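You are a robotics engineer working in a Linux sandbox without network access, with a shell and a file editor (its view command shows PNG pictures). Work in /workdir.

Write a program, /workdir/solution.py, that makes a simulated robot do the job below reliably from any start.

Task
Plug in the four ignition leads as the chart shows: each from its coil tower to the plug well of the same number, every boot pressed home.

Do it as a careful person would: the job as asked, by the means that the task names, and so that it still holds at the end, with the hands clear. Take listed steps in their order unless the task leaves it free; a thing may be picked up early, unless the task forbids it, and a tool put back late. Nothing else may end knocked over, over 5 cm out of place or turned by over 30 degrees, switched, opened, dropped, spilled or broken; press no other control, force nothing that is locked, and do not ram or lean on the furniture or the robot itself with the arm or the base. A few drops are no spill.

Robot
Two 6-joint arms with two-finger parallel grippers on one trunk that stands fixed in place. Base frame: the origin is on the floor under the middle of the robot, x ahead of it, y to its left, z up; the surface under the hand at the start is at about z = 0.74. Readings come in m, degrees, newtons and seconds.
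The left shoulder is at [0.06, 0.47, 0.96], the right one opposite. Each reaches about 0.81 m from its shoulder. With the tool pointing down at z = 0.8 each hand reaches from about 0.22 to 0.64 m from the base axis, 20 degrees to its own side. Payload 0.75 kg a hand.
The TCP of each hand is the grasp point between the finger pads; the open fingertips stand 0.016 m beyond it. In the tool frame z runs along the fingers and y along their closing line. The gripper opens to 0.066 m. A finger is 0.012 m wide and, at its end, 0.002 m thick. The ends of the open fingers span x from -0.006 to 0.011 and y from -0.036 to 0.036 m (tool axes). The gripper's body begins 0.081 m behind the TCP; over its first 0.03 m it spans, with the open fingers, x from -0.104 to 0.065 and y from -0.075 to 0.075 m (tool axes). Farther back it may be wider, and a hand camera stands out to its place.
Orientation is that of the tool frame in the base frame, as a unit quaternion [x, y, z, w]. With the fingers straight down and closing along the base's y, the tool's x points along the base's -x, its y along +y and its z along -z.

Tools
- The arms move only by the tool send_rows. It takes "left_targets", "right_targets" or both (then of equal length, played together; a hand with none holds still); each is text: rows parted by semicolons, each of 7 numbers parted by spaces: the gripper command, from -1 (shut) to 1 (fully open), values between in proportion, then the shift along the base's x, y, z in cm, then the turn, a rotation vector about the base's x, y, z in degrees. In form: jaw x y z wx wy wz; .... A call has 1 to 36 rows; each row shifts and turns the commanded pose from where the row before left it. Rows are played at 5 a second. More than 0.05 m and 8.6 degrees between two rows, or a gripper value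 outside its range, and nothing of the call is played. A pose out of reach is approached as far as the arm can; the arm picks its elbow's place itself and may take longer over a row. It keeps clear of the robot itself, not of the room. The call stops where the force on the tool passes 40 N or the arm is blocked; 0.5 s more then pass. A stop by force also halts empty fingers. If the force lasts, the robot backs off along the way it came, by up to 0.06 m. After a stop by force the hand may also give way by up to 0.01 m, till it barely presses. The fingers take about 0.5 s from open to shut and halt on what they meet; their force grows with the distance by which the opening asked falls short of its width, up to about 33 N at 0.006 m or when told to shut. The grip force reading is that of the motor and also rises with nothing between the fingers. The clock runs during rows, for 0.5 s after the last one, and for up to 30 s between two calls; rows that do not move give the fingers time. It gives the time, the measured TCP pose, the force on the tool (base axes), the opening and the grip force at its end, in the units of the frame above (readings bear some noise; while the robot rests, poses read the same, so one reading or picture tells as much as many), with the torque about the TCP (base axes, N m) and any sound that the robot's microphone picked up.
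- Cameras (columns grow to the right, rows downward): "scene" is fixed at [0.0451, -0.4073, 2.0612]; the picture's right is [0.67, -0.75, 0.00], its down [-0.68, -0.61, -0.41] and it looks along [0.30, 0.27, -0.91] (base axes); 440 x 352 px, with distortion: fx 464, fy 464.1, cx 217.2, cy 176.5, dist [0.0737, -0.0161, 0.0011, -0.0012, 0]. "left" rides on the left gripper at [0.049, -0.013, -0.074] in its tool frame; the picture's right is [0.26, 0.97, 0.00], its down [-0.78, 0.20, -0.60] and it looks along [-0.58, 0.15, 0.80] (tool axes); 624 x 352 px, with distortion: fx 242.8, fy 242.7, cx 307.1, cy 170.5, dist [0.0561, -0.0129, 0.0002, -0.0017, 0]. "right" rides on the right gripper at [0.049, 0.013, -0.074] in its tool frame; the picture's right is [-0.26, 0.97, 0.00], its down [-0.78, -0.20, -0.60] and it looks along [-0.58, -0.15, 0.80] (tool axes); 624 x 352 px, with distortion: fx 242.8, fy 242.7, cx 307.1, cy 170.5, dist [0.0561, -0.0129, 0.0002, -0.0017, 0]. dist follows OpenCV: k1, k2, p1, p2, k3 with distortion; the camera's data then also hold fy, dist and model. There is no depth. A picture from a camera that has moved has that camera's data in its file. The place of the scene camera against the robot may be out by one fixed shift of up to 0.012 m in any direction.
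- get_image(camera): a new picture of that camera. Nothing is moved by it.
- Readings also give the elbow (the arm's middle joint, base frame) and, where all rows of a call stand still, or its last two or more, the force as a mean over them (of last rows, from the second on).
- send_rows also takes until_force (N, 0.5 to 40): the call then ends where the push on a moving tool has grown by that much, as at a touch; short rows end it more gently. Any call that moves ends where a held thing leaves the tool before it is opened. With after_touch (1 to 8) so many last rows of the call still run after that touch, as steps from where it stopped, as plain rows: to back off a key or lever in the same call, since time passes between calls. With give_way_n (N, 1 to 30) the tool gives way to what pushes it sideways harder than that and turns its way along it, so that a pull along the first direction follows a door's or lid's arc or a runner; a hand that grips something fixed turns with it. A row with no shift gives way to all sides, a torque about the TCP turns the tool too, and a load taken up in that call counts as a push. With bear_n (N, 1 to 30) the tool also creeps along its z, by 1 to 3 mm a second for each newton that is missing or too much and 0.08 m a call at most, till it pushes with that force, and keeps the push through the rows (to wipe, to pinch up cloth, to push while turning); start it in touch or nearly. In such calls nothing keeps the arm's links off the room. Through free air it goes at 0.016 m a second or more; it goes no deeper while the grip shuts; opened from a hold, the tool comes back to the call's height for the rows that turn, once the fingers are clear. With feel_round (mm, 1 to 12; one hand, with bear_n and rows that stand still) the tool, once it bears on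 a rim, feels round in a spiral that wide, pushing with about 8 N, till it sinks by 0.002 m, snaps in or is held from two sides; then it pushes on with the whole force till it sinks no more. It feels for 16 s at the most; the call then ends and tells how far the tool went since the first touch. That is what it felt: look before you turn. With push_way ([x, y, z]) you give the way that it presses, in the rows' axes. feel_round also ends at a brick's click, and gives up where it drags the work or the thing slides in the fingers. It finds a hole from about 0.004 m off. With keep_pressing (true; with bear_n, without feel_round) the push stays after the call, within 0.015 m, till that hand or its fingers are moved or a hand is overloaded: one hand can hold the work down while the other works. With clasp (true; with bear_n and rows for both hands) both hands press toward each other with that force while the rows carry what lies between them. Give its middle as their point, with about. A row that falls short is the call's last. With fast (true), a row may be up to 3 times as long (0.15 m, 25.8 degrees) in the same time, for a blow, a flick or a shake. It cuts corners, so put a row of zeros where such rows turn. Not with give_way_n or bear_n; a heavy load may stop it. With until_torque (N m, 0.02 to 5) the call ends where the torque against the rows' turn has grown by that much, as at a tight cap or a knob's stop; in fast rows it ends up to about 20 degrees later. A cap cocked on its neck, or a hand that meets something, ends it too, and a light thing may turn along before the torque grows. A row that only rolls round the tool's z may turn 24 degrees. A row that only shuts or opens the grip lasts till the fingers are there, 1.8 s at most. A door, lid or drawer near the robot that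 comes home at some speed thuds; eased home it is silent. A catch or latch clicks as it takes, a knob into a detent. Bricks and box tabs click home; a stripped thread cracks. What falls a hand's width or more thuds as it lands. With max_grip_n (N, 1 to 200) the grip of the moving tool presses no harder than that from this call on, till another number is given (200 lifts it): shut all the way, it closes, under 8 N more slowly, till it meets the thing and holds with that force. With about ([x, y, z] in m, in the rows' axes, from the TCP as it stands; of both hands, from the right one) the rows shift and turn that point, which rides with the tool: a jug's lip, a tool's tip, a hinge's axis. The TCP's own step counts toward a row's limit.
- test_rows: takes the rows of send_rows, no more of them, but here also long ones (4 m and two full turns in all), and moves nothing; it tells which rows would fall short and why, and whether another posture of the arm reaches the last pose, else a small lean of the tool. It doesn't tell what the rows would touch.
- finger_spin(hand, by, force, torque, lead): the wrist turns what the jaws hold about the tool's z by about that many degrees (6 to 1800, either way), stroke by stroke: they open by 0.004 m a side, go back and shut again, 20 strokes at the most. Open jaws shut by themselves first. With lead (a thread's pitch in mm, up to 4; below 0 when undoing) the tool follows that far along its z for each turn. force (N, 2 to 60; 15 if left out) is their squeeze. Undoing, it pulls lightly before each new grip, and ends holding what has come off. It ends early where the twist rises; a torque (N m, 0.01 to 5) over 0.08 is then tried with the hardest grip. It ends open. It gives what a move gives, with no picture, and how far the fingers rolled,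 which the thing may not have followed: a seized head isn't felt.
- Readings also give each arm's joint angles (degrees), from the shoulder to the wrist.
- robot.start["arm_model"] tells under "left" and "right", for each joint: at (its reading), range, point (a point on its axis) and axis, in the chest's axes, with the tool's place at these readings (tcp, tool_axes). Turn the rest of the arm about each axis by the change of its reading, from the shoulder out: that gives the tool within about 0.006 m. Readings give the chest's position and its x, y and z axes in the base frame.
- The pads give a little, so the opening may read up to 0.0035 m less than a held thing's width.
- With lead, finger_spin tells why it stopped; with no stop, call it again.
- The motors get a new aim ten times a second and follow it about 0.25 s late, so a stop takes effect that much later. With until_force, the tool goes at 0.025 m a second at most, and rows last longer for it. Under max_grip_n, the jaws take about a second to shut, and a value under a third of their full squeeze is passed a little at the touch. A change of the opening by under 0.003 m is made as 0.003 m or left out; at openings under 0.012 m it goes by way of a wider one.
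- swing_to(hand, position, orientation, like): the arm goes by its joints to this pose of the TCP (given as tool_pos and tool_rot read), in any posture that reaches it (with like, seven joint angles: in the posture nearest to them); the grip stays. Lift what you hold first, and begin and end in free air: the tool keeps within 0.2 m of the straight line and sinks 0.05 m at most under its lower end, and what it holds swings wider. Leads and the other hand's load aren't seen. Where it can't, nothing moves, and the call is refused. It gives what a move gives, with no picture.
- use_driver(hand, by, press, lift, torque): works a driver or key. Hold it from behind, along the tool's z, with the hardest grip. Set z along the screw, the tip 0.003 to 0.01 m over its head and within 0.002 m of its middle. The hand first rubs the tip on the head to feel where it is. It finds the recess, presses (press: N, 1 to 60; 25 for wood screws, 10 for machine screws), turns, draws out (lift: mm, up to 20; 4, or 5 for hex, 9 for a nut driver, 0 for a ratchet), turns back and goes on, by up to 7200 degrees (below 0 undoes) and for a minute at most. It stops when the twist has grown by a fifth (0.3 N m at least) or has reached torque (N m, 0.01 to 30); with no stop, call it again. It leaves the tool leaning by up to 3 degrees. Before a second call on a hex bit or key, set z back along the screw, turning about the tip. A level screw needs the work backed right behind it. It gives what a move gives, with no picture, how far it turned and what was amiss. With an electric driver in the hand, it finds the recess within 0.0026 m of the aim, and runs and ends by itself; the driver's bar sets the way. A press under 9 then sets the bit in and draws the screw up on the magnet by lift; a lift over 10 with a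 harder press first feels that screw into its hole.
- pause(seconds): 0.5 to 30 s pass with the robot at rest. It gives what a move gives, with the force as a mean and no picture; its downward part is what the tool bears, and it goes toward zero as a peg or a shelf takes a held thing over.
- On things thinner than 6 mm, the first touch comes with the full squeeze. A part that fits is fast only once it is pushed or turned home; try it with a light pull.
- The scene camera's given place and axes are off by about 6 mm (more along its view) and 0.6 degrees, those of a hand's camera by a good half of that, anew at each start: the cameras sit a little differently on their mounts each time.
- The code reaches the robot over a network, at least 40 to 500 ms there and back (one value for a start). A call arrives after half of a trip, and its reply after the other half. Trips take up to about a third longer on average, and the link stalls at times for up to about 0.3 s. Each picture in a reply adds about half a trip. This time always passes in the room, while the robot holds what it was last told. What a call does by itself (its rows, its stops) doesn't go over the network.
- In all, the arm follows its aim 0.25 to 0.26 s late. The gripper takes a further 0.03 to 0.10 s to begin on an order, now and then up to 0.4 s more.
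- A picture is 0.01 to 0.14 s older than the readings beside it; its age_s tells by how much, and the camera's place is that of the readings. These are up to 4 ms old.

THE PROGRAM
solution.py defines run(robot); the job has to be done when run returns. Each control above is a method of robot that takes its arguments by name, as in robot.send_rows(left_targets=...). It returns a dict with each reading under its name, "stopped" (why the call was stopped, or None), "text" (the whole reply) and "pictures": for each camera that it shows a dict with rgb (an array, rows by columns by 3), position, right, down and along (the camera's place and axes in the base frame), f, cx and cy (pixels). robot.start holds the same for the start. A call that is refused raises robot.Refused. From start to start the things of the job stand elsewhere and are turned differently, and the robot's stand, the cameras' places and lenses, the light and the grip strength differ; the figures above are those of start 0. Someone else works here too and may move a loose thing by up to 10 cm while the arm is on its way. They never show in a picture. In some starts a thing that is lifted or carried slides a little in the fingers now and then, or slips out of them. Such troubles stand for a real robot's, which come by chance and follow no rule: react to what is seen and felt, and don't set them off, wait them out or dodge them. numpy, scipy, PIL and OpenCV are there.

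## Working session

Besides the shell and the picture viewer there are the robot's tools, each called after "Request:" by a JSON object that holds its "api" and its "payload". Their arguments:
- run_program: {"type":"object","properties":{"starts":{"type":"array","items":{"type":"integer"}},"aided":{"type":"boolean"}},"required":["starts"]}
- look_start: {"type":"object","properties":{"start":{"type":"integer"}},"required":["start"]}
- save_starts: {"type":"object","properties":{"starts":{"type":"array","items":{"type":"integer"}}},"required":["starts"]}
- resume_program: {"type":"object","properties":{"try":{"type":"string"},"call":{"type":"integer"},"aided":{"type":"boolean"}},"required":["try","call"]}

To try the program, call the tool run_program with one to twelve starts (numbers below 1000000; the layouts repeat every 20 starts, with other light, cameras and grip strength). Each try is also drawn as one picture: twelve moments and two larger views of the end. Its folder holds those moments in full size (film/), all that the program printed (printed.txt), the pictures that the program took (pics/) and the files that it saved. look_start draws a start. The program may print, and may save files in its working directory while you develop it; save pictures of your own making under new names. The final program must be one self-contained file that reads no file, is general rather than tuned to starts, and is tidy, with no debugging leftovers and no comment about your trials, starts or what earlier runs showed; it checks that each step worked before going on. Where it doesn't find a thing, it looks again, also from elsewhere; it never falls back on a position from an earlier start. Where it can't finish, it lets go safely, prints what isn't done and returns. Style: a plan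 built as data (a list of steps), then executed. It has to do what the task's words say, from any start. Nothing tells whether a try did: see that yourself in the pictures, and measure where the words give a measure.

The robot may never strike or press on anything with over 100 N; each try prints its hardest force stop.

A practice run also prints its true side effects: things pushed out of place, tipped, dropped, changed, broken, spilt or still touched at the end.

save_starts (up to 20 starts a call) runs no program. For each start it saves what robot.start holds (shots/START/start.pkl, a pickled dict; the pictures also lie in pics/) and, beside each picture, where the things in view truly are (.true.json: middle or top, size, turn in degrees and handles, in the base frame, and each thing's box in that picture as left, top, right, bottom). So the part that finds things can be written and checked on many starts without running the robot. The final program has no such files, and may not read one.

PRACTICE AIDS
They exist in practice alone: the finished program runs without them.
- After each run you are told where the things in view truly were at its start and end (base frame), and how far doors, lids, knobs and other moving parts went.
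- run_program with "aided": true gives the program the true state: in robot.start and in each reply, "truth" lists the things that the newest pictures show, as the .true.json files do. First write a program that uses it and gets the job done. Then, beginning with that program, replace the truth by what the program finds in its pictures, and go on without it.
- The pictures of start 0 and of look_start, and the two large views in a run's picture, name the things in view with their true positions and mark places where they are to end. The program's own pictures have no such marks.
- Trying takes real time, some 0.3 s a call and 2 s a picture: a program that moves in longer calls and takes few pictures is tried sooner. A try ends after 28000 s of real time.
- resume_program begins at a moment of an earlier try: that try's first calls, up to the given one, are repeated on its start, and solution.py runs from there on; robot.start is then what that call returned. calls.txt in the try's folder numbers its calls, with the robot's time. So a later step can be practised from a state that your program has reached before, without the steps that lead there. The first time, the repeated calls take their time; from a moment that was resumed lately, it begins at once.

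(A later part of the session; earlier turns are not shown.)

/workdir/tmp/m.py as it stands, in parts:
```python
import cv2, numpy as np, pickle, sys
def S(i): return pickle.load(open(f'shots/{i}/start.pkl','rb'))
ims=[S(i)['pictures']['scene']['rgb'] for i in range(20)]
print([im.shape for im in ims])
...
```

View /workdir/tmp/scenes0.png

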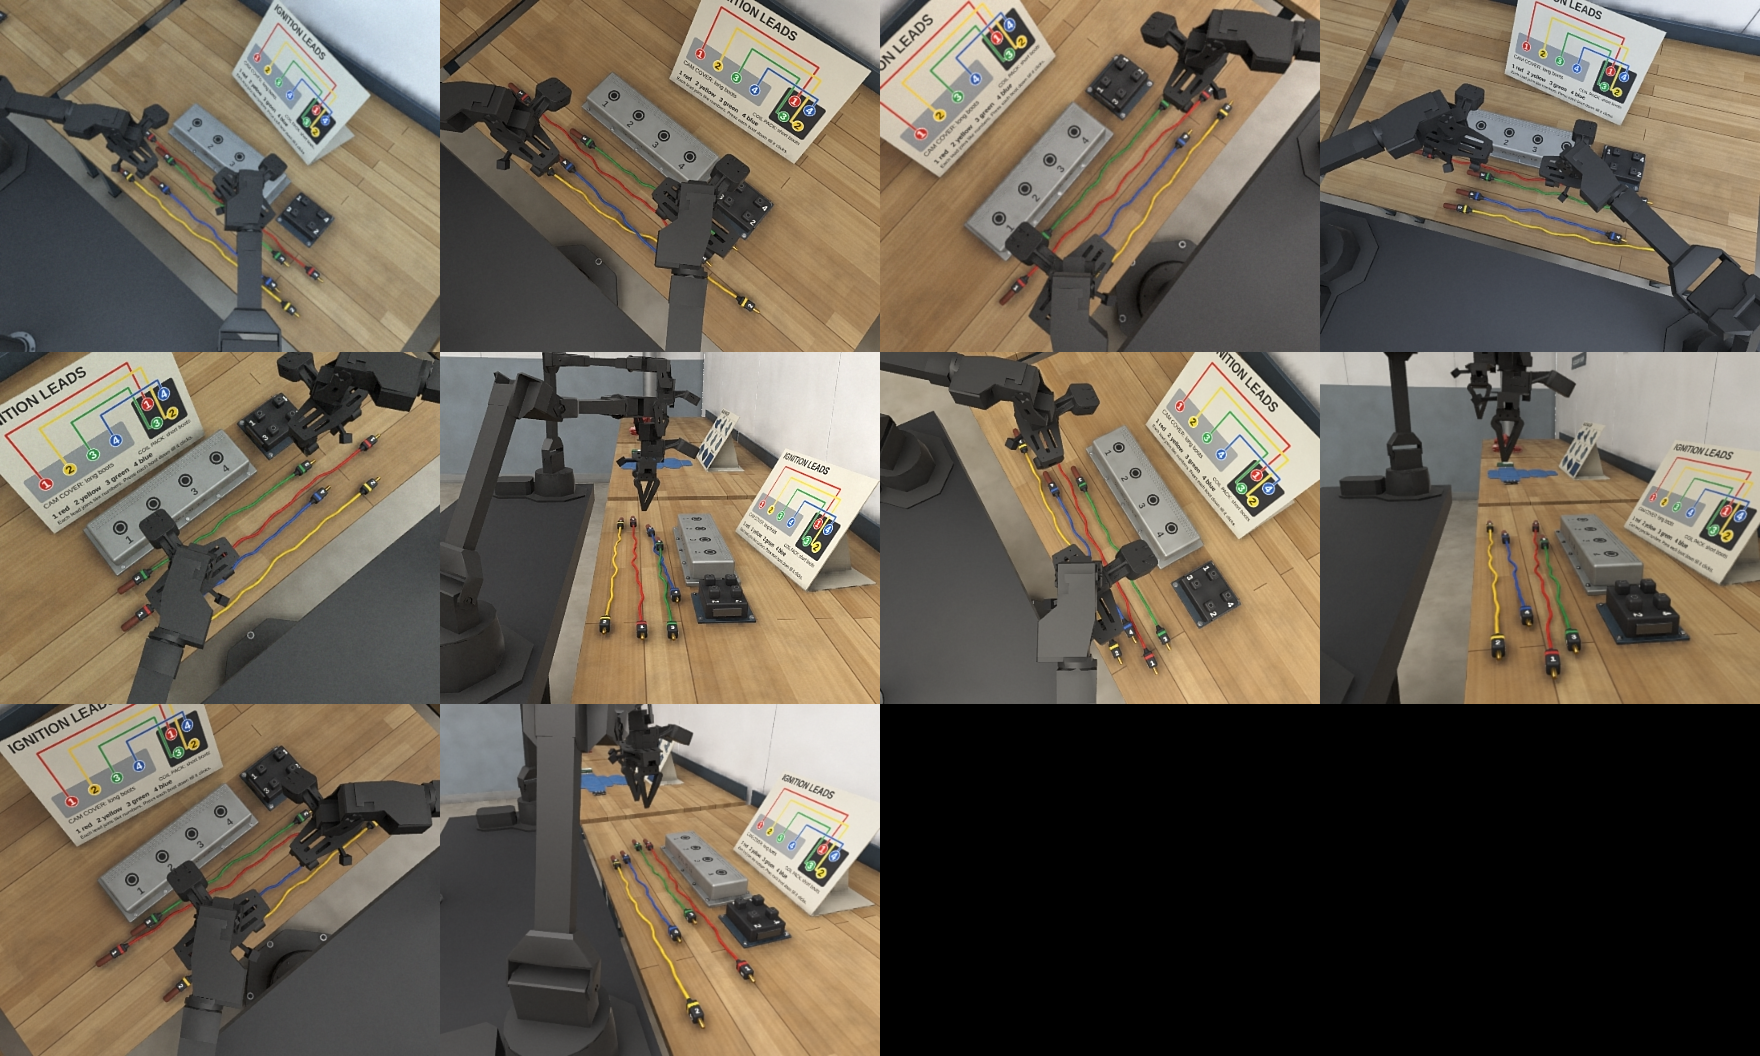

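View /workdir/tmp/s0_right.png

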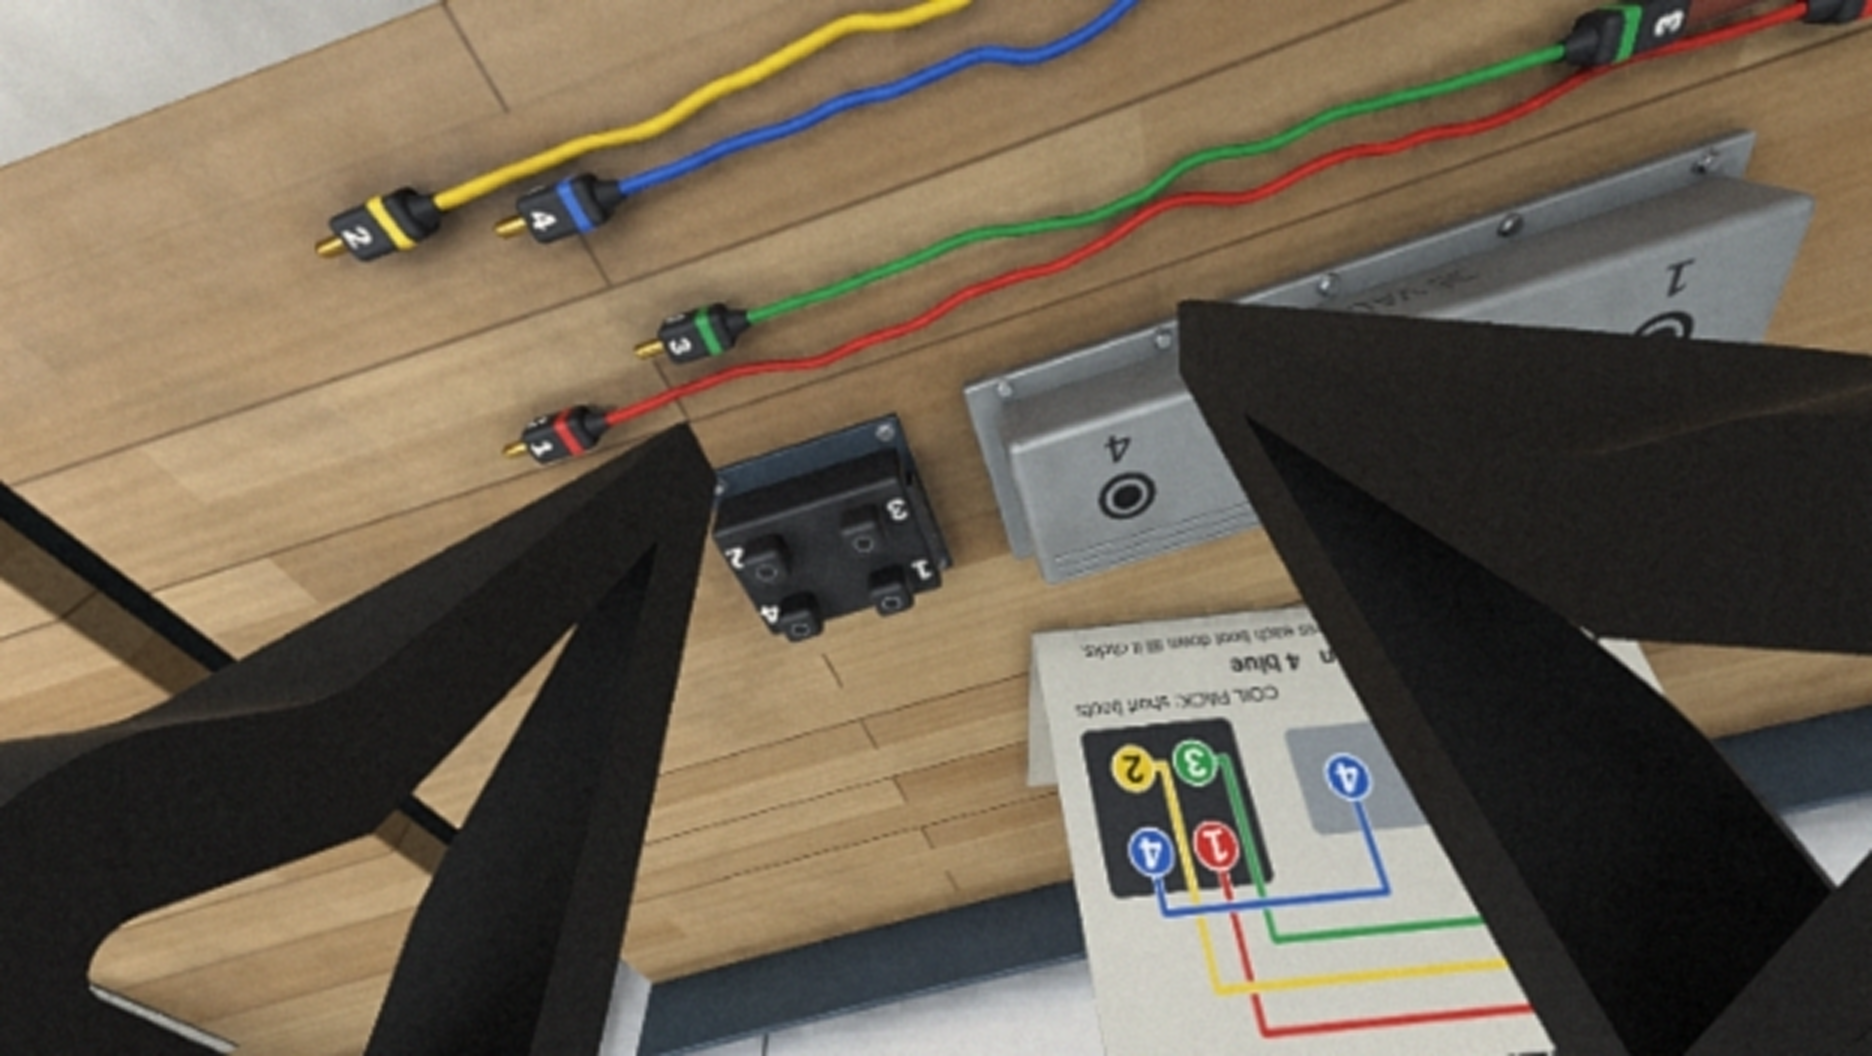

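View /workdir/tmp/s0_left.png

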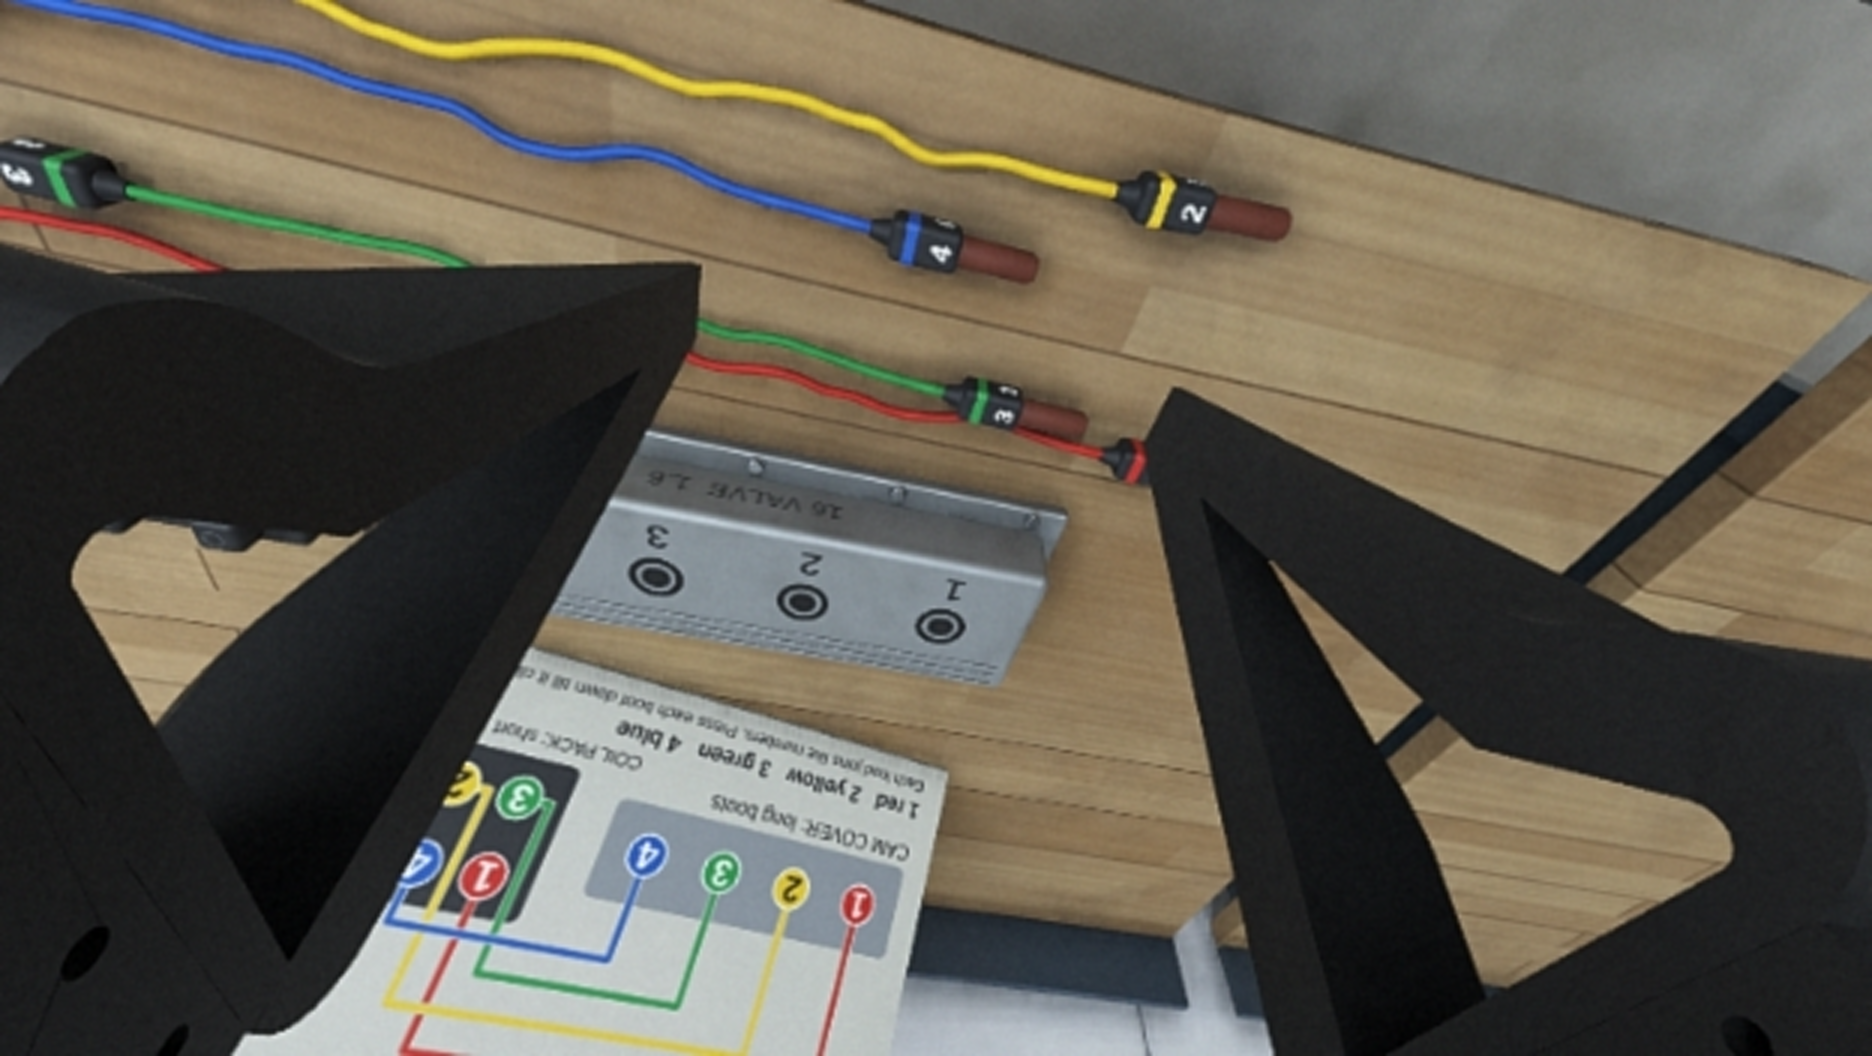

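View /workdir/tmp/scenes1.png

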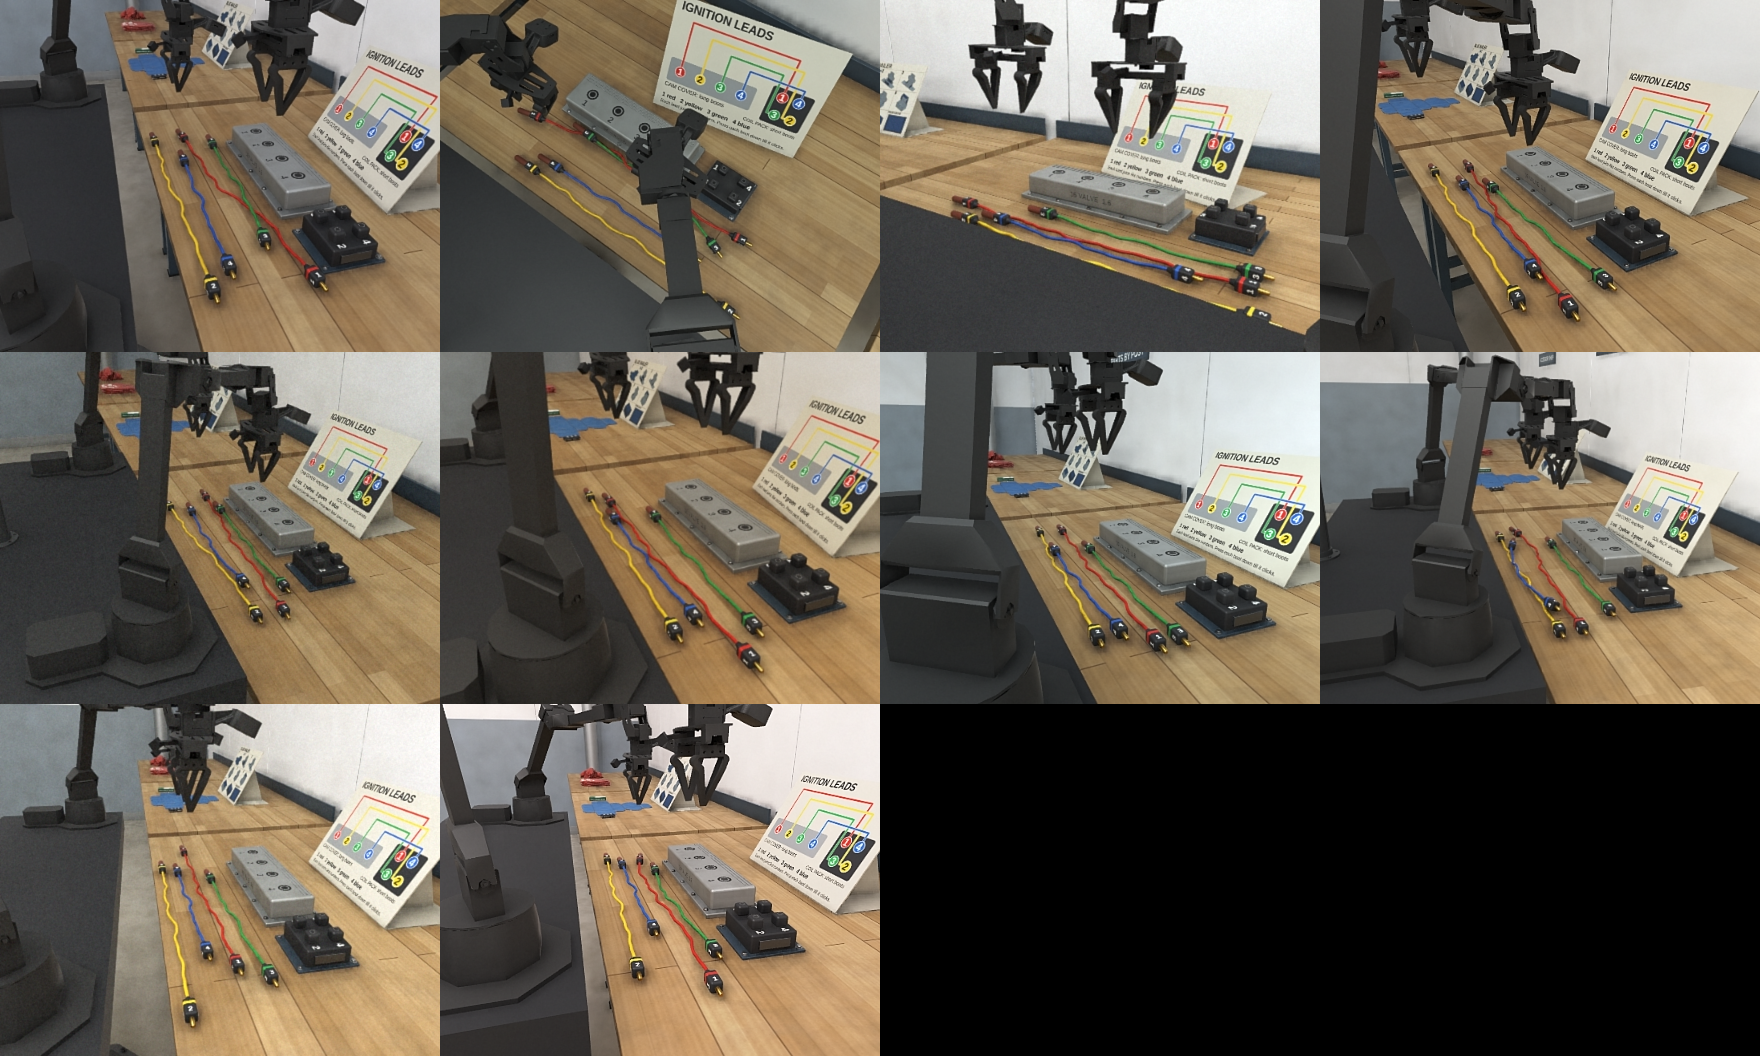

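```bash
cd /workdir; python3 - <<'E'
import json,pickle,numpy as np
np.set_printoptions(precision=3,suppress=True,linewidth=200)
for i in range(20):
    T={}
    for c in ['scene','left','right']:
        for t in json.load(open(f'shots/{i}/pics/000_{c}.true.json'))['things']: T[t['name']]=t
    s=pickle.load(open(f'shots/{i}/start.pkl','rb'))
    print(i,' | '.join(f"{c[0]} L{T[c+' long boot']['centre'][:2]} S{T[c+' short boot']['centre'][:2]}".replace(', ',',') for c in ['red','yellow','green','blue']), T['red long boot']['centre'][2], [k for k in T if 'boot' not in k and 'lead' not in k])
for i in range(20):
    s=pickle.load(open(f'shots/{i}/start.pkl','rb'))
    p=s['pictures']
    print(i,s['left_tool_pos'],s['right_tool_pos'],s['chest position'],p['scene']['position'],p['scene']['f'],p['left']['f'],p['left']['rgb'].shape,np.array(s['arm_model']['left']['point'][1]))
E
```

```text
0 r L[0.447,0.248] S[0.45,-0.422] | y L[0.304,0.197] S[0.33,-0.432] | g L[0.43,0.145] S[0.42,-0.325] | b L[0.35,0.087] S[0.347,-0.353] 0.75 []
1 r L[0.413,0.357] S[0.398,-0.313] | y L[0.303,0.159] S[0.383,-0.465] | g L[0.431,0.132] S[0.468,-0.337] | b L[0.349,0.123] S[0.336,-0.317] 0.75 []
2 r L[0.439,0.238] S[0.382,-0.43] | y L[0.306,0.21] S[0.321,-0.421] | g L[0.466,0.122] S[0.447,-0.348] | b L[0.367,0.144] S[0.356,-0.296] 0.75 []
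3 r L[0.403,0.389] S[0.425,-0.281] | y L[0.266,0.233] S[0.306,-0.396] | g L[0.379,0.2] S[0.381,-0.27] | b L[0.314,0.212] S[0.301,-0.229] 0.75 []
4 r L[0.395,0.217] S[0.388,-0.453] | y L[0.296,0.252] S[0.307,-0.378] | g L[0.463,0.178] S[0.435,-0.291] | b L[0.342,0.166] S[0.362,-0.274] 0.75 []
5 r L[0.319,0.417] S[0.334,-0.253] | y L[0.278,0.401] S[0.259,-0.23] | g L[0.395,0.212] S[0.396,-0.258] | b L[0.372,0.327] S[0.415,-0.11] 0.75 []
6 r L[0.419,0.445] S[0.361,-0.223] | y L[0.345,0.464] S[0.3,-0.165] | g L[0.436,0.277] S[0.416,-0.193] | b L[0.361,0.3] S[0.352,-0.14] 0.75 []
7 r L[0.447,0.353] S[0.39,-0.315] | y L[0.306,0.366] S[0.313,-0.264] | g L[0.451,0.206] S[0.432,-0.264] | b L[0.349,0.261] S[0.366,-0.18] 0.75 []
8 r L[0.463,0.379] S[0.395,-0.288] | y L[0.305,0.305] S[0.317,-0.325] | g L[0.471,0.274] S[0.439,-0.195] | b L[0.351,0.204] S[0.345,-0.236] 0.75 []
9 r L[0.412,0.333] S[0.415,-0.338] | y L[0.269,0.23] S[0.277,-0.401] | g L[0.372,0.341] S[0.383,-0.129] | b L[0.309,0.258] S[0.322,-0.182] 0.75 []
10 r L[0.381,0.279] S[0.481,-0.38] | y L[0.295,0.274] S[0.306,-0.357] | g L[0.455,0.211] S[0.436,-0.259] | b L[0.353,0.127] S[0.347,-0.313] 0.75 []
11 r L[0.384,0.258] S[0.423,-0.406] | y L[0.263,0.162] S[0.264,-0.468] | g L[0.427,0.098] S[0.37,-0.363] | b L[0.303,0.115] S[0.319,-0.325] 0.75 []
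12 r L[0.384,0.376] S[0.379,-0.294] | y L[0.319,0.302] S[0.302,-0.328] | g L[0.436,0.18] S[0.428,-0.29] | b L[0.357,0.246] S[0.357,-0.195] 0.75 []
13 r L[0.419,0.314] S[0.361,-0.354] | y L[0.321,0.334] S[0.298,-0.296] | g L[0.425,0.146] S[0.448,-0.324] | b L[0.365,0.199] S[0.356,-0.241] 0.75 []
14 r L[0.398,0.3] S[0.36,-0.369] | y L[0.263,0.265] S[0.299,-0.364] | g L[0.409,0.187] S[0.403,-0.284] | b L[0.32,0.203] S[0.321,-0.237] 0.75 []
15 r L[0.317,0.204] S[0.342,-0.466] | y L[0.275,0.263] S[0.262,-0.368] | g L[0.398,0.066] S[0.389,-0.405] | b L[0.297,0.094] S[0.309,-0.346] 0.75 []
16 r L[0.38,0.372] S[0.348,-0.298] | y L[0.309,0.38] S[0.264,-0.249] | g L[0.402,0.174] S[0.39,-0.296] | b L[0.309,0.196] S[0.307,-0.245] 0.75 []
17 r L[0.319,0.35] S[0.325,-0.317] | y L[0.258,0.313] S[0.278,-0.318] | g L[0.403,0.213] S[0.407,-0.257] | b L[0.284,0.221] S[0.292,-0.214] 0.75 []
18 r L[0.376,0.34] S[0.397,-0.33] | y L[0.293,0.199] S[0.294,-0.432] | g L[0.423,0.097] S[0.448,-0.373] | b L[0.336,0.165] S[0.349,-0.275] 0.75 []
19 r L[0.385,0.188] S[0.375,-0.48] | y L[0.283,0.218] S[0.265,-0.412] | g L[0.407,0.084] S[0.412,-0.386] | b L[0.321,0.162] S[0.323,-0.279] 0.75 []
0 [0.2812, 0.0648, 1.045] [0.3599, -0.2119, 1.0515] [-0.0001, 0.0001, 0.96] [ 0.045 -0.407  2.061] 464.0 242.8 (352, 624, 3) [0.06 0.47 0.  ]
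1 [0.2837, 0.0492, 1.0548] [0.3677, -0.2635, 1.0638] [0.0, -0.0, 0.96] [ 0.233 -0.305  1.792] 417.9 242.8 (352, 624, 3) [0.06 0.47 0.  ]
2 [0.3363, 0.1061, 1.0375] [0.4034, -0.2881, 1.0079] [0.0001, 0.0, 0.9599] [0.346 0.054 1.766] 417.8 242.8 (352, 624, 3) [0.06 0.47 0.  ]
3 [0.3105, 0.1677, 1.0547] [0.3434, -0.0754, 0.9741] [0.0, -0.0001, 0.9602] [ 0.087 -0.057  1.782] 360.3 242.8 (352, 624, 3) [0.06 0.47 0.  ]
4 [0.3385, 0.0971, 0.9747] [0.4099, -0.2415, 0.9979] [-0.0, -0.0002, 0.9601] [0.226 0.138 1.764] 464.0 242.8 (352, 624, 3) [0.06 0.47 0.  ]
5 [0.4026, 0.3492, 1.045] [0.3436, -0.0725, 0.9732] [0.0001, -0.0001, 0.9599] [ 0.319 -1.066  1.263] 464.0 242.8 (352, 624, 3) [0.06 0.47 0.  ]
6 [0.3456, 0.2348, 1.043] [0.2782, -0.0733, 1.0549] [-0.0001, -0.0, 0.96] [ 0.26  -0.171  1.724] 383.0 242.8 (352, 624, 3) [0.06 0.47 0.  ]
7 [0.2992, 0.1886, 1.0911] [0.3433, -0.0795, 1.0309] [-0.0001, -0.0001, 0.96] [ 0.307 -0.808  1.117] 394.0 242.8 (352, 624, 3) [0.06 0.47 0.  ]
8 [0.318, 0.1528, 1.0463] [0.3424, -0.0837, 0.9982] [-0.0001, -0.0, 0.96] [0.296 0.185 1.777] 425.7 242.8 (352, 624, 3) [0.06 0.47 0.  ]
9 [0.3207, 0.148, 1.0233] [0.2811, -0.064, 1.0473] [0.0003, 0.0001, 0.9599] [ 0.082 -0.793  1.265] 350.0 242.8 (352, 624, 3) [0.06 0.47 0.  ]
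10 [0.3412, 0.0868, 0.9733] [0.419, -0.2968, 1.0464] [-0.0001, 0.0, 0.9599] [ 0.18  -0.807  1.233] 394.1 242.8 (352, 624, 3) [0.06 0.47 0.  ]
11 [0.3357, 0.1077, 1.0267] [0.3554, -0.2179, 0.995] [0.0002, 0.0001, 0.96] [ 0.124 -0.356  1.737] 395.5 242.8 (352, 624, 3) [0.06 0.47 0.  ]
12 [0.3185, 0.1522, 1.0178] [0.3377, -0.0994, 0.9973] [0.0, -0.0, 0.96] [-0.283 -0.441  1.143] 444.1 242.8 (352, 624, 3) [0.06 0.47 0.  ]
13 [0.2675, 0.1099, 1.0706] [0.3906, -0.1429, 0.9738] [-0.0001, -0.0001, 0.9599] [ 0.093 -0.769  1.176] 399.8 242.8 (352, 624, 3) [0.06 0.47 0.  ]
14 [0.3272, 0.1308, 1.0251] [0.3683, -0.1949, 1.0064] [-0.0, 0.0, 0.96] [-0.04  -1.106  1.366] 464.0 242.8 (352, 624, 3) [0.06 0.47 0.  ]
15 [0.2878, 0.0128, 1.0458] [0.3699, -0.2739, 1.0642] [-0.0001, -0.0002, 0.9602] [ 0.031 -0.858  1.215] 419.5 242.8 (352, 624, 3) [0.06 0.47 0.  ]
16 [0.3194, 0.151, 1.0336] [0.3306, -0.1221, 1.0524] [-0.0, 0.0002, 0.9599] [ 0.077 -0.746  1.091] 363.3 242.8 (352, 624, 3) [0.06 0.47 0.  ]
17 [0.3214, 0.1465, 1.0184] [0.3414, -0.0853, 1.0038] [-0.0, 0.0003, 0.96] [ 0.052 -1.105  1.21 ] 464.0 242.8 (352, 624, 3) [0.06 0.47 0.  ]
18 [0.3424, 0.0828, 1.0142] [0.3294, -0.2571, 1.0523] [0.0, 0.0001, 0.9599] [ 0.24  -0.89   1.181] 373.9 242.8 (352, 624, 3) [0.06 0.47 0.  ]
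19 [0.3506, 0.0208, 0.9728] [0.3785, -0.3618, 1.0286] [0.0001, 0.0, 0.96] [ 0.175 -0.949  1.119] 384.9 242.8 (352, 624, 3) [0.06 0.47 0.  ]
```

```bash
cd /workdir; mkdir -p dev; cat > dev/geo.py <<'E'
import numpy as np, cv2, pickle, json
from scipy.spatial.transform import Rotation as Rot
np.set_printoptions(precision=4,suppress=True,linewidth=200)
def S(i): return pickle.load(open(f'/workdir/shots/{i}/start.pkl','rb'))
def truth(i):
    T={}
    for c in ['scene','left','right']:
        for t in json.load(open(f'/workdir/shots/{i}/pics/000_{c}.true.json'))['things']: T[t['name']]=t
    return T
def KD(p): return np.array([[p['f'],0,p['cx']],[0,p.get('fy',p['f']),p['cy']],[0,0,1.]]), np.array(p.get('dist',[0]*5),float)
def CR(p): return np.column_stack([p['right'],p['down'],p['along']])
def rays(p,uv):
    K,D=KD(p); n=cv2.undistortPoints(np.array(uv,float).reshape(-1,1,2),K,D).reshape(-1,2)
    d=np.column_stack([n,np.ones(len(n))])@CR(p).T
    return d/np.linalg.norm(d,axis=1,keepdims=True)
def proj(p,X):
    K,D=KD(p); Y=(np.array(X,float).reshape(-1,3)-p['position'])@CR(p)
    return cv2.projectPoints(Y,np.zeros(3),np.zeros(3),K,D)[0].reshape(-1,2)
def onz(p,uv,z):
    d=rays(p,uv); o=np.array(p['position']); return o+d*((z-o[2])/d[:,2])[:,None]
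def tri(obs):
    A=np.zeros((3,3));b=np.zeros(3)
    for p,uv in obs:
        d=rays(p,[uv])[0];M=np.eye(3)-np.outer(d,d);A+=M;b+=M@p['position']
    return np.linalg.solve(A,b)
def ortho(p,z,x0,x1,y0,y1,res):
    xs=np.arange(x1,x0,-res);ys=np.arange(y1,y0,-res)
    X,Y=np.meshgrid(xs,ys,indexing='ij')
    uv=proj(p,np.stack([X,Y,X*0+z],-1)).reshape(X.shape+(2,)).astype(np.float32)
    return cv2.remap(p['rgb'],uv[...,0],uv[...,1],cv2.INTER_CUBIC)
def save(n,im): cv2.imwrite(f'/workdir/tmp/{n}.png',np.ascontiguousarray(im[:,:,::-1]) if im.ndim==3 else im)
def grid(ims,n):
    h=max(i.shape[0] for i in ims);w=max(i.shape[1] for i in ims)
    out=np.zeros((h*((len(ims)+n-1)//n),w*n,3),np.uint8)
    for k,i in enumerate(ims):
        if i.ndim==2:i=np.dstack([i]*3)
        out[k//n*h:k//n*h+i.shape[0],k%n*w:k%n*w+i.shape[1]]=i
    return out
E
cd dev; python3 - <<'E'
from geo import *
s=S(0);P=s['pictures']
for a,b in [((940/3,626/3),(197,122)),((803/3,602/3),(218,139)),((656/3,577/3),(239,157))]:
    print(tri([(P['left'],a),(P['scene'],b)]))
print(onz(P['right'],[(375.5,165),(865/3,543/3),(892/3,601/3),(767/3,571/3),(798/3,628/3)],0.79))
ims=[]
for i in range(20):
    P=S(i)['pictures']
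    im=ortho(P['scene'],0.785,0.2,0.8,-0.55,0.55,0.0028).copy()
    for x in np.arange(.3,.8,.1): cv2.line(im,(0,int((.8-x)/.0028)),(10,int((.8-x)/.0028)),(255,0,255))
    for y in np.arange(-.5,.55,.1): cv2.line(im,(int((.55-y)/.0028),0),(int((.55-y)/.0028),20 if abs(y)<.01 else 8),(255,0,255))
    cv2.putText(im,str(i),(5,20),0,.6,(255,255,255),2)
    ims.append(im)
save('o',grid(ims,4))
E
```

```text
[0.5786 0.1593 0.7604]
[0.5763 0.0652 0.7628]
[ 0.5707 -0.0276  0.7681]
[[ 0.5656 -0.1514  0.79  ]
 [ 0.563  -0.3034  0.79  ]
 [ 0.6117 -0.3008  0.79  ]
 [ 0.5694 -0.3676  0.79  ]
 [ 0.6198 -0.3663  0.79  ]]
```

View /workdir/tmp/o.png

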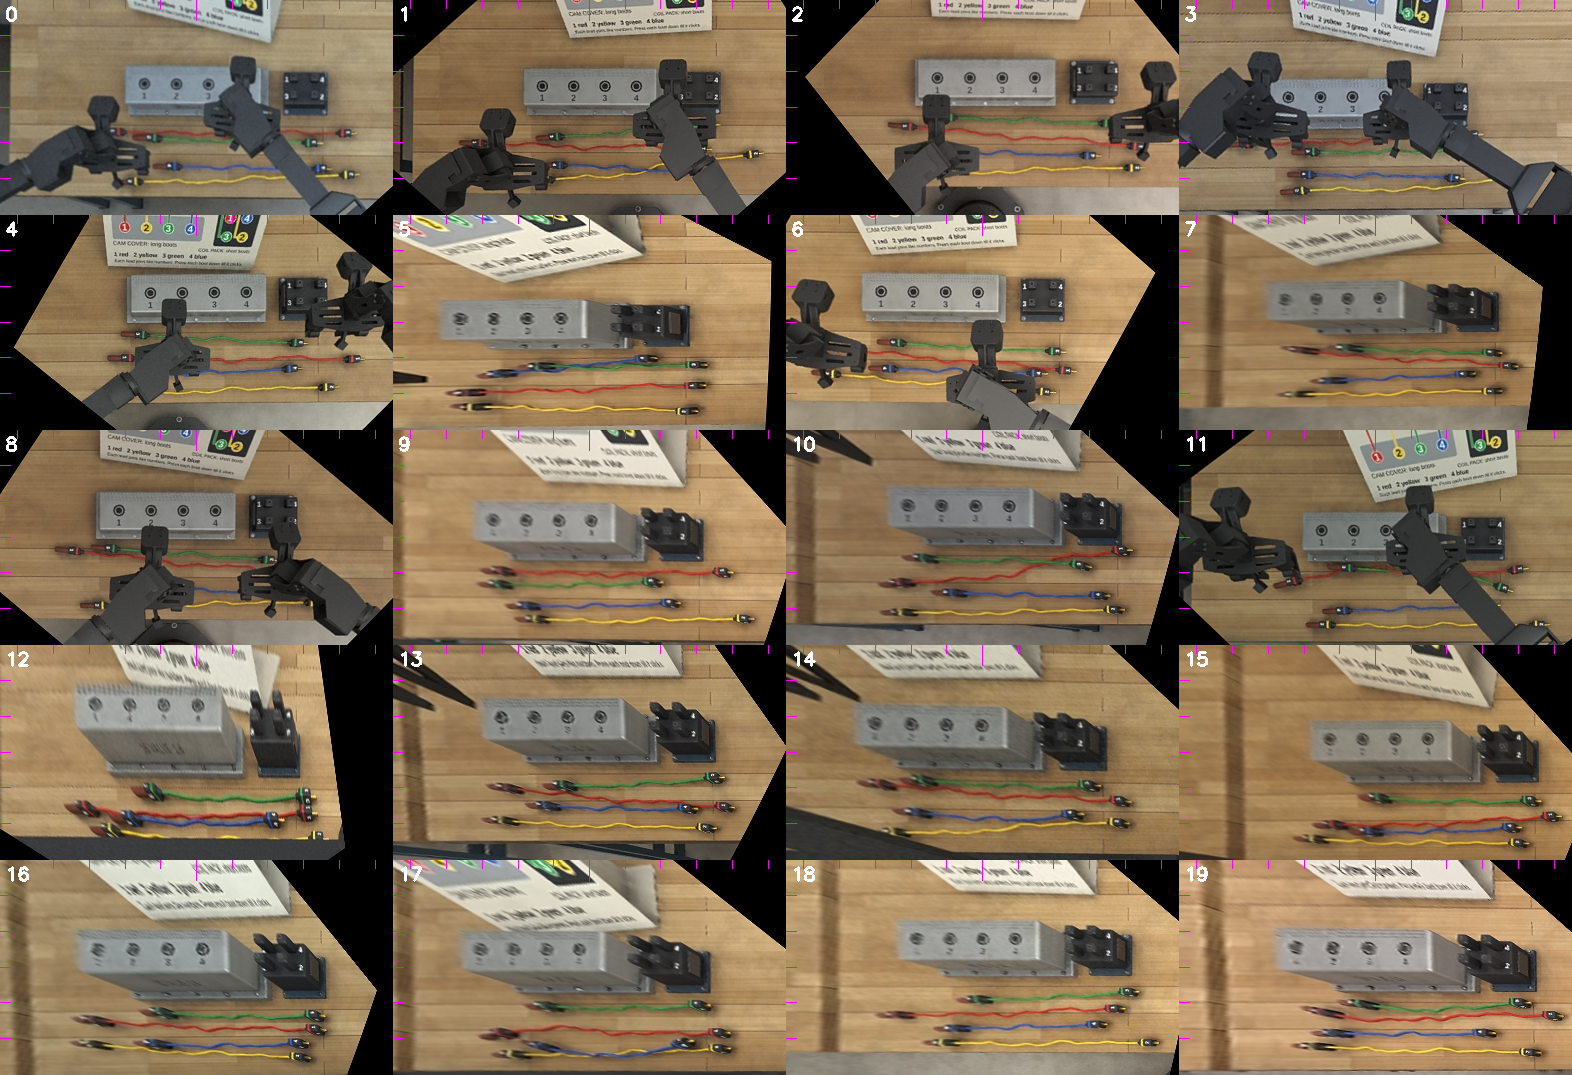

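```bash
cd /workdir; cat > dev/lib0.py <<'E'
import numpy as np, cv2, pickle, time
from scipy.spatial.transform import Rotation as Rot
np.set_printoptions(precision=4,suppress=True,linewidth=200)
def unit(v): v=np.array(v,float); return v/np.linalg.norm(v)
def frame(z,x):
    z=unit(z); x=np.array(x,float); x=unit(x-z*(x@z)); return np.column_stack([x,np.cross(z,x),z])
def heading(a): return np.array([np.cos(np.radians(a)),np.sin(np.radians(a)),0])
def lean(az,tilt):
    """tool z leaning `tilt` deg from straight down toward heading az; tool x back"""
    u=heading(az);t=np.radians(tilt)
    return frame(u*np.sin(t)+[0,0,-np.cos(t)], -u*np.cos(t)+np.array([0,0,-np.sin(t)]))
class Bot:
    def __init__(s,robot):
        s.r=robot; s.last=robot.start; s.jaw={'left':1.,'right':1.}; s.n=0
        s.cmd={h:s.pose(h) for h in ('left','right')}
    def pose(s,h): return np.array(s.last[h+'_tool_pos']),Rot.from_quat(s.last[h+'_tool_rot']).as_matrix()
    def rows(s,h,p,R,step=.04,turn=8,n=1):
        p0,R0=s.cmd[h]; d=np.array(p)-p0; w=Rot.from_matrix(R@R0.T).as_rotvec(degrees=True)
        n=max(n,int(np.ceil(max(np.linalg.norm(d)/step,np.linalg.norm(w)/turn))))
        return [np.r_[s.jaw[h],d*100/n,w/n]]*n
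    def send(s,h,rows,**k):
        s.last=s.r.send_rows(**{h+'_targets':';'.join(' '.join(f'{v:.4f}' for v in r) for r in rows)},**k); return s.last
    def go(s,h,p,R=None,step=.04,turn=8,hold=0,**k):
        if R is None: R=s.cmd[h][1]
        rows=s.rows(h,p,R,step,turn)+[np.r_[s.jaw[h],np.zeros(6)]]*hold
        for i in range(0,len(rows),36):
            r=s.send(h,rows[i:i+36],**k)
            if r['stopped']: break
        s.cmd[h]=(np.array(p,float),R)
        q,Q=s.pose(h)
        print(h,'go',np.array(p),'err mm',((q-p)*1000).round(1),'deg',Rot.from_matrix(Q@R.T).as_rotvec(degrees=True).round(1),'F',r[h+'_contact_force'],'J',r[h+'_joint angles'],r['stopped'],'t',r['t'])
        if r['stopped']: print(r['text']); s.cmd[h]=s.pose(h)
        return r
    def grip(s,h,j,**k):
        s.jaw[h]=j; r=s.send(h,[np.r_[j,np.zeros(6)]],**k); print('grip',r[h+'_gripper_width'],r[h+'_grasp_force']); return r
    def pic(s,c,name=None):
        r=s.r.get_image(camera=c); s.n+=1
        d=dict(r['pictures'][c]); d['state']={k:v for k,v in s.last.items() if k not in('pictures','text')}; d['truth']=r.get('truth')
        pickle.dump(d,open(f'{name or s.n}_{c}.pkl','wb')); return d
E
cat > dev/e1.py <<'E'
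def run(robot):
    b=Bot(robot)
    r=b.send('right',[np.r_[1,np.zeros(6)]]*2); print(r.keys(), r['pictures'].keys()); print(r['text'])
    for i in range(2): print(b.send('right',[np.r_[1,np.zeros(6)]]*2)['right_tool_pos'])
    r=robot.get_image(camera='right'); print(r.keys(), r['text'])
    b.go('left',[.36,.25,.95],lean(-30,0))
    b.pic('left','a')
    b.go('right',[.55,-.33,.90],lean(0,-20)); b.pic('right','coil_top')
    b.go('right',[.56,-.33,.86],lean(0,10)); b.pic('right','coil_mid')
    b.go('right',[.56,-.33,.86],lean(0,50)); b.pic('right','coil_low')
    b.go('right',[.50,-.33,.86],lean(0,50)); b.pic('right','coil_low2')
    b.go('right',[.42,-.33,.90],lean(0,0))
    b.go('right',[.43,-.33,.80],lean(0,-15)); b.pic('right','short')
    b.go('right',[.42,-.33,.95],lean(0,0))
    b.go('left',[.37,.10,.80],lean(0,-15)); b.pic('left','long')
    b.go('left',[.40,.15,.90],lean(-30,0))
    b.go('left',[.55,.15,.86],lean(-30,15)); b.pic('left','well')
    b.go('left',[.55,.15,.86],lean(-30,50)); b.pic('left','well_low')
    b.go('left',[.40,.15,.95],lean(-30,0))
    # side view of the right gripper
    b.go('right',[.42,-.15,.88],lean(0,0))
    b.go('left',[.42,.05,.93],lean(-90,45)); b.pic('left','grip_side')
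    b.pic('scene','sc')
E
cat dev/lib0.py dev/e1.py > solution.py
```

```text
(no output)
```

Request:
{"api": "run_program", "payload": {"starts": [0], "aided": true}}

```text
start 0: the program ran to its end; ended at 31 s after 30 calls; force stops 0; side effects: none; picture: runs/003_start0/film.png
truly, at the start (base frame, m): red ignition lead middle [0.449, -0.093, 0.744]; red long boot middle [0.447, 0.248, 0.75], turned -91.0 degrees; red short boot middle [0.45, -0.422, 0.75], turned 91.0 degrees; yellow ignition lead middle [0.317, -0.123, 0.744]; yellow long boot middle [0.304, 0.197, 0.75], turned -84.0 degrees; yellow short boot middle [0.33, -0.432, 0.75], turned -134.0 degrees; green ignition lead middle [0.425, -0.096, 0.745]; green long boot middle [0.43, 0.145, 0.75], turned -92.0 degrees; green short boot middle [0.42, -0.325, 0.75], turned -101.0 degrees; blue ignition lead middle [0.349, -0.139, 0.745]; blue long boot middle [0.35, 0.087, 0.75], turned -93.0 degrees; blue short boot middle [0.347, -0.353, 0.75], turned 83.0 degrees
truly, at the end (base frame, m): red ignition lead middle [0.449, -0.093, 0.744]; red long boot middle [0.447, 0.248, 0.75], turned -91.0 degrees; red short boot middle [0.45, -0.422, 0.75], turned 91.0 degrees; yellow ignition lead middle [0.317, -0.123, 0.744]; yellow long boot middle [0.304, 0.197, 0.75], turned -84.0 degrees; yellow short boot middle [0.33, -0.432, 0.75], turned -134.0 degrees; green ignition lead middle [0.425, -0.096, 0.745]; green long boot middle [0.43, 0.145, 0.75], turned -92.0 degrees; green short boot middle [0.42, -0.325, 0.75], turned -101.0 degrees; blue ignition lead middle [0.349, -0.139, 0.745]; blue long boot middle [0.35, 0.087, 0.75], turned -93.0 degrees; blue short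 boot middle [0.347, -0.353, 0.75], turned 83.0 degrees; lead chart middle [0.853, -0.021, 0.873], turned -104.0 degrees
]
right joints allow a turn about the tool's z of: [130.0, -210.0]
chest position: [-0.0001, 0.0001, 0.96]
chest axes: [[1.0, 0.0, 0.0], [0.0, 1.0, 0.0], [0.0, 0.0, 1.0]]
[0.3599, -0.2119, 1.0516]
[0.3599, -0.2119, 1.0516]
dict_keys(['stopped', 'text', 'taken', 'truth', 'pictures']) taken
left go [0.36 0.25 0.95] err mm [-0.2  0.6  1.1] deg [0.  1.4 0.5] F [5.8, -3.6, -0.9] J [35.7, 6.4, 0.0, 103.2, 0.9, 71.6, 5.8] None t 5.1
right go [ 0.55 -0.33  0.9 ] err mm [-3.1 -4.   0.1] deg [ 0.2 -0.1 -0.4] F [-11.9, -2.6, -1.3] J [13.6, 51.2, 0.0, 41.3, 5.2, 106.7, 14.6] None t 7.3
right go [ 0.56 -0.33  0.86] err mm [ -3.6  -3.  -11.8] deg [ 0.1  1.7 -0.2] F [10.8, 2.7, -2.4] J [16.3, 33.9, 0.0, 81.8, -2.7, 56.3, 17.8] None t 9.0
right go [ 0.56 -0.33  0.86] err mm [-1.7 -1.9 -6.6] deg [ 0.7  1.  -0.2] F [6.2, 1.1, -2.5] J [21.5, 23.9, 0.0, 114.9, -109.9, 16.7, 125.7] None t 11.1
right go [ 0.5  -0.33  0.86] err mm [-0.7  0.3 -5.5] deg [0.2 1.  0.5] F [5.3, 2.2, -3.7] J [25.7, 17.1, 0.0, 127.2, -118.3, 21.4, 137.2] None t 12.3
right go [ 0.42 -0.33  0.9 ] err mm [-2.6 -1.   3.6] deg [ 0.2 -0.5  0.2] F [-5.9, -2.5, -0.9] J [21.2, 11.1, 0.0, 106.7, 0.1, 61.7, 20.9] None t 14.7
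right go [ 0.43 -0.33  0.8 ] err mm [-4.4 -1.7  3.6] deg [ 0.2 -0.2 -0. ] F [-5.2, -1.7, 1.2] J [18.3, 31.2, 0.0, 98.0, 5.3, 65.0, 15.5] None t 15.9
right go [ 0.42 -0.33  0.95] err mm [ 0.1 -3.2 -5.1] deg [ 0.2  1.3 -0.2] F [0.6, 0.8, -3.0] J [20.5, 9.2, 0.0, 100.7, 0.7, 71.2, 20.3] None t 17.6
left go [0.37 0.1  0.8 ] err mm [-3.7  5.1  6.5] deg [-0.3  0.1  0.2] F [-6.1, 5.5, 0.4] J [45.4, 42.4, 0.0, 75.9, 11.4, 72.5, 41.0] None t 19.4
left go [0.4  0.15 0.9 ] err mm [-3.  -0.6 -4.5] deg [0.2 1.5 0.2] F [6.6, -6.3, -0.6] J [43.2, 26.8, 0.0, 83.8, 1.0, 70.6, 13.0] None t 21.2
left go [0.55 0.15 0.86] err mm [-3.5  3.4  2.6] deg [-0.4  1.4 -0. ] F [-7.2, 4.9, 1.0] J [33.0, 42.1, 0.0, 64.7, 0.3, 59.3, 2.9] None t 22.7
left go [0.55 0.15 0.86] err mm [ -1.5   3.8 -11.8] deg [ 1.3  4.2 -0.4] F [6.6, -5.6, -5.6] J [33.5, 32.2, 0.0, 98.1, -22.5, 4.4, 25.3] None t 24.5
left go [0.4  0.15 0.95] err mm [0.3 3.6 4.7] deg [ 0.4  2.5 -0.2] F [-5.3, 5.5, -1.1] J [42.3, 24.2, 0.0, 76.4, 1.4, 81.6, 11.9] None t 26.7
right go [ 0.42 -0.15  0.88] err mm [-4.7 -7.9 -2. ] deg [-0.1  0.3  0.2] F [-4.1, -4.2, 0.9] J [41.2, 29.0, 0.0, 83.7, 0.3, 67.7, 40.9] None t 28.3
left go [0.42 0.05 0.93] err mm [-2.6  2.8  0.2] deg [ 2.6  1.4 -1.1] F [-6.9, 4.5, 0.7] J [37.9, 26.5, 0.0, 87.9, 47.0, 48.7, -79.5] None t 31.0
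```

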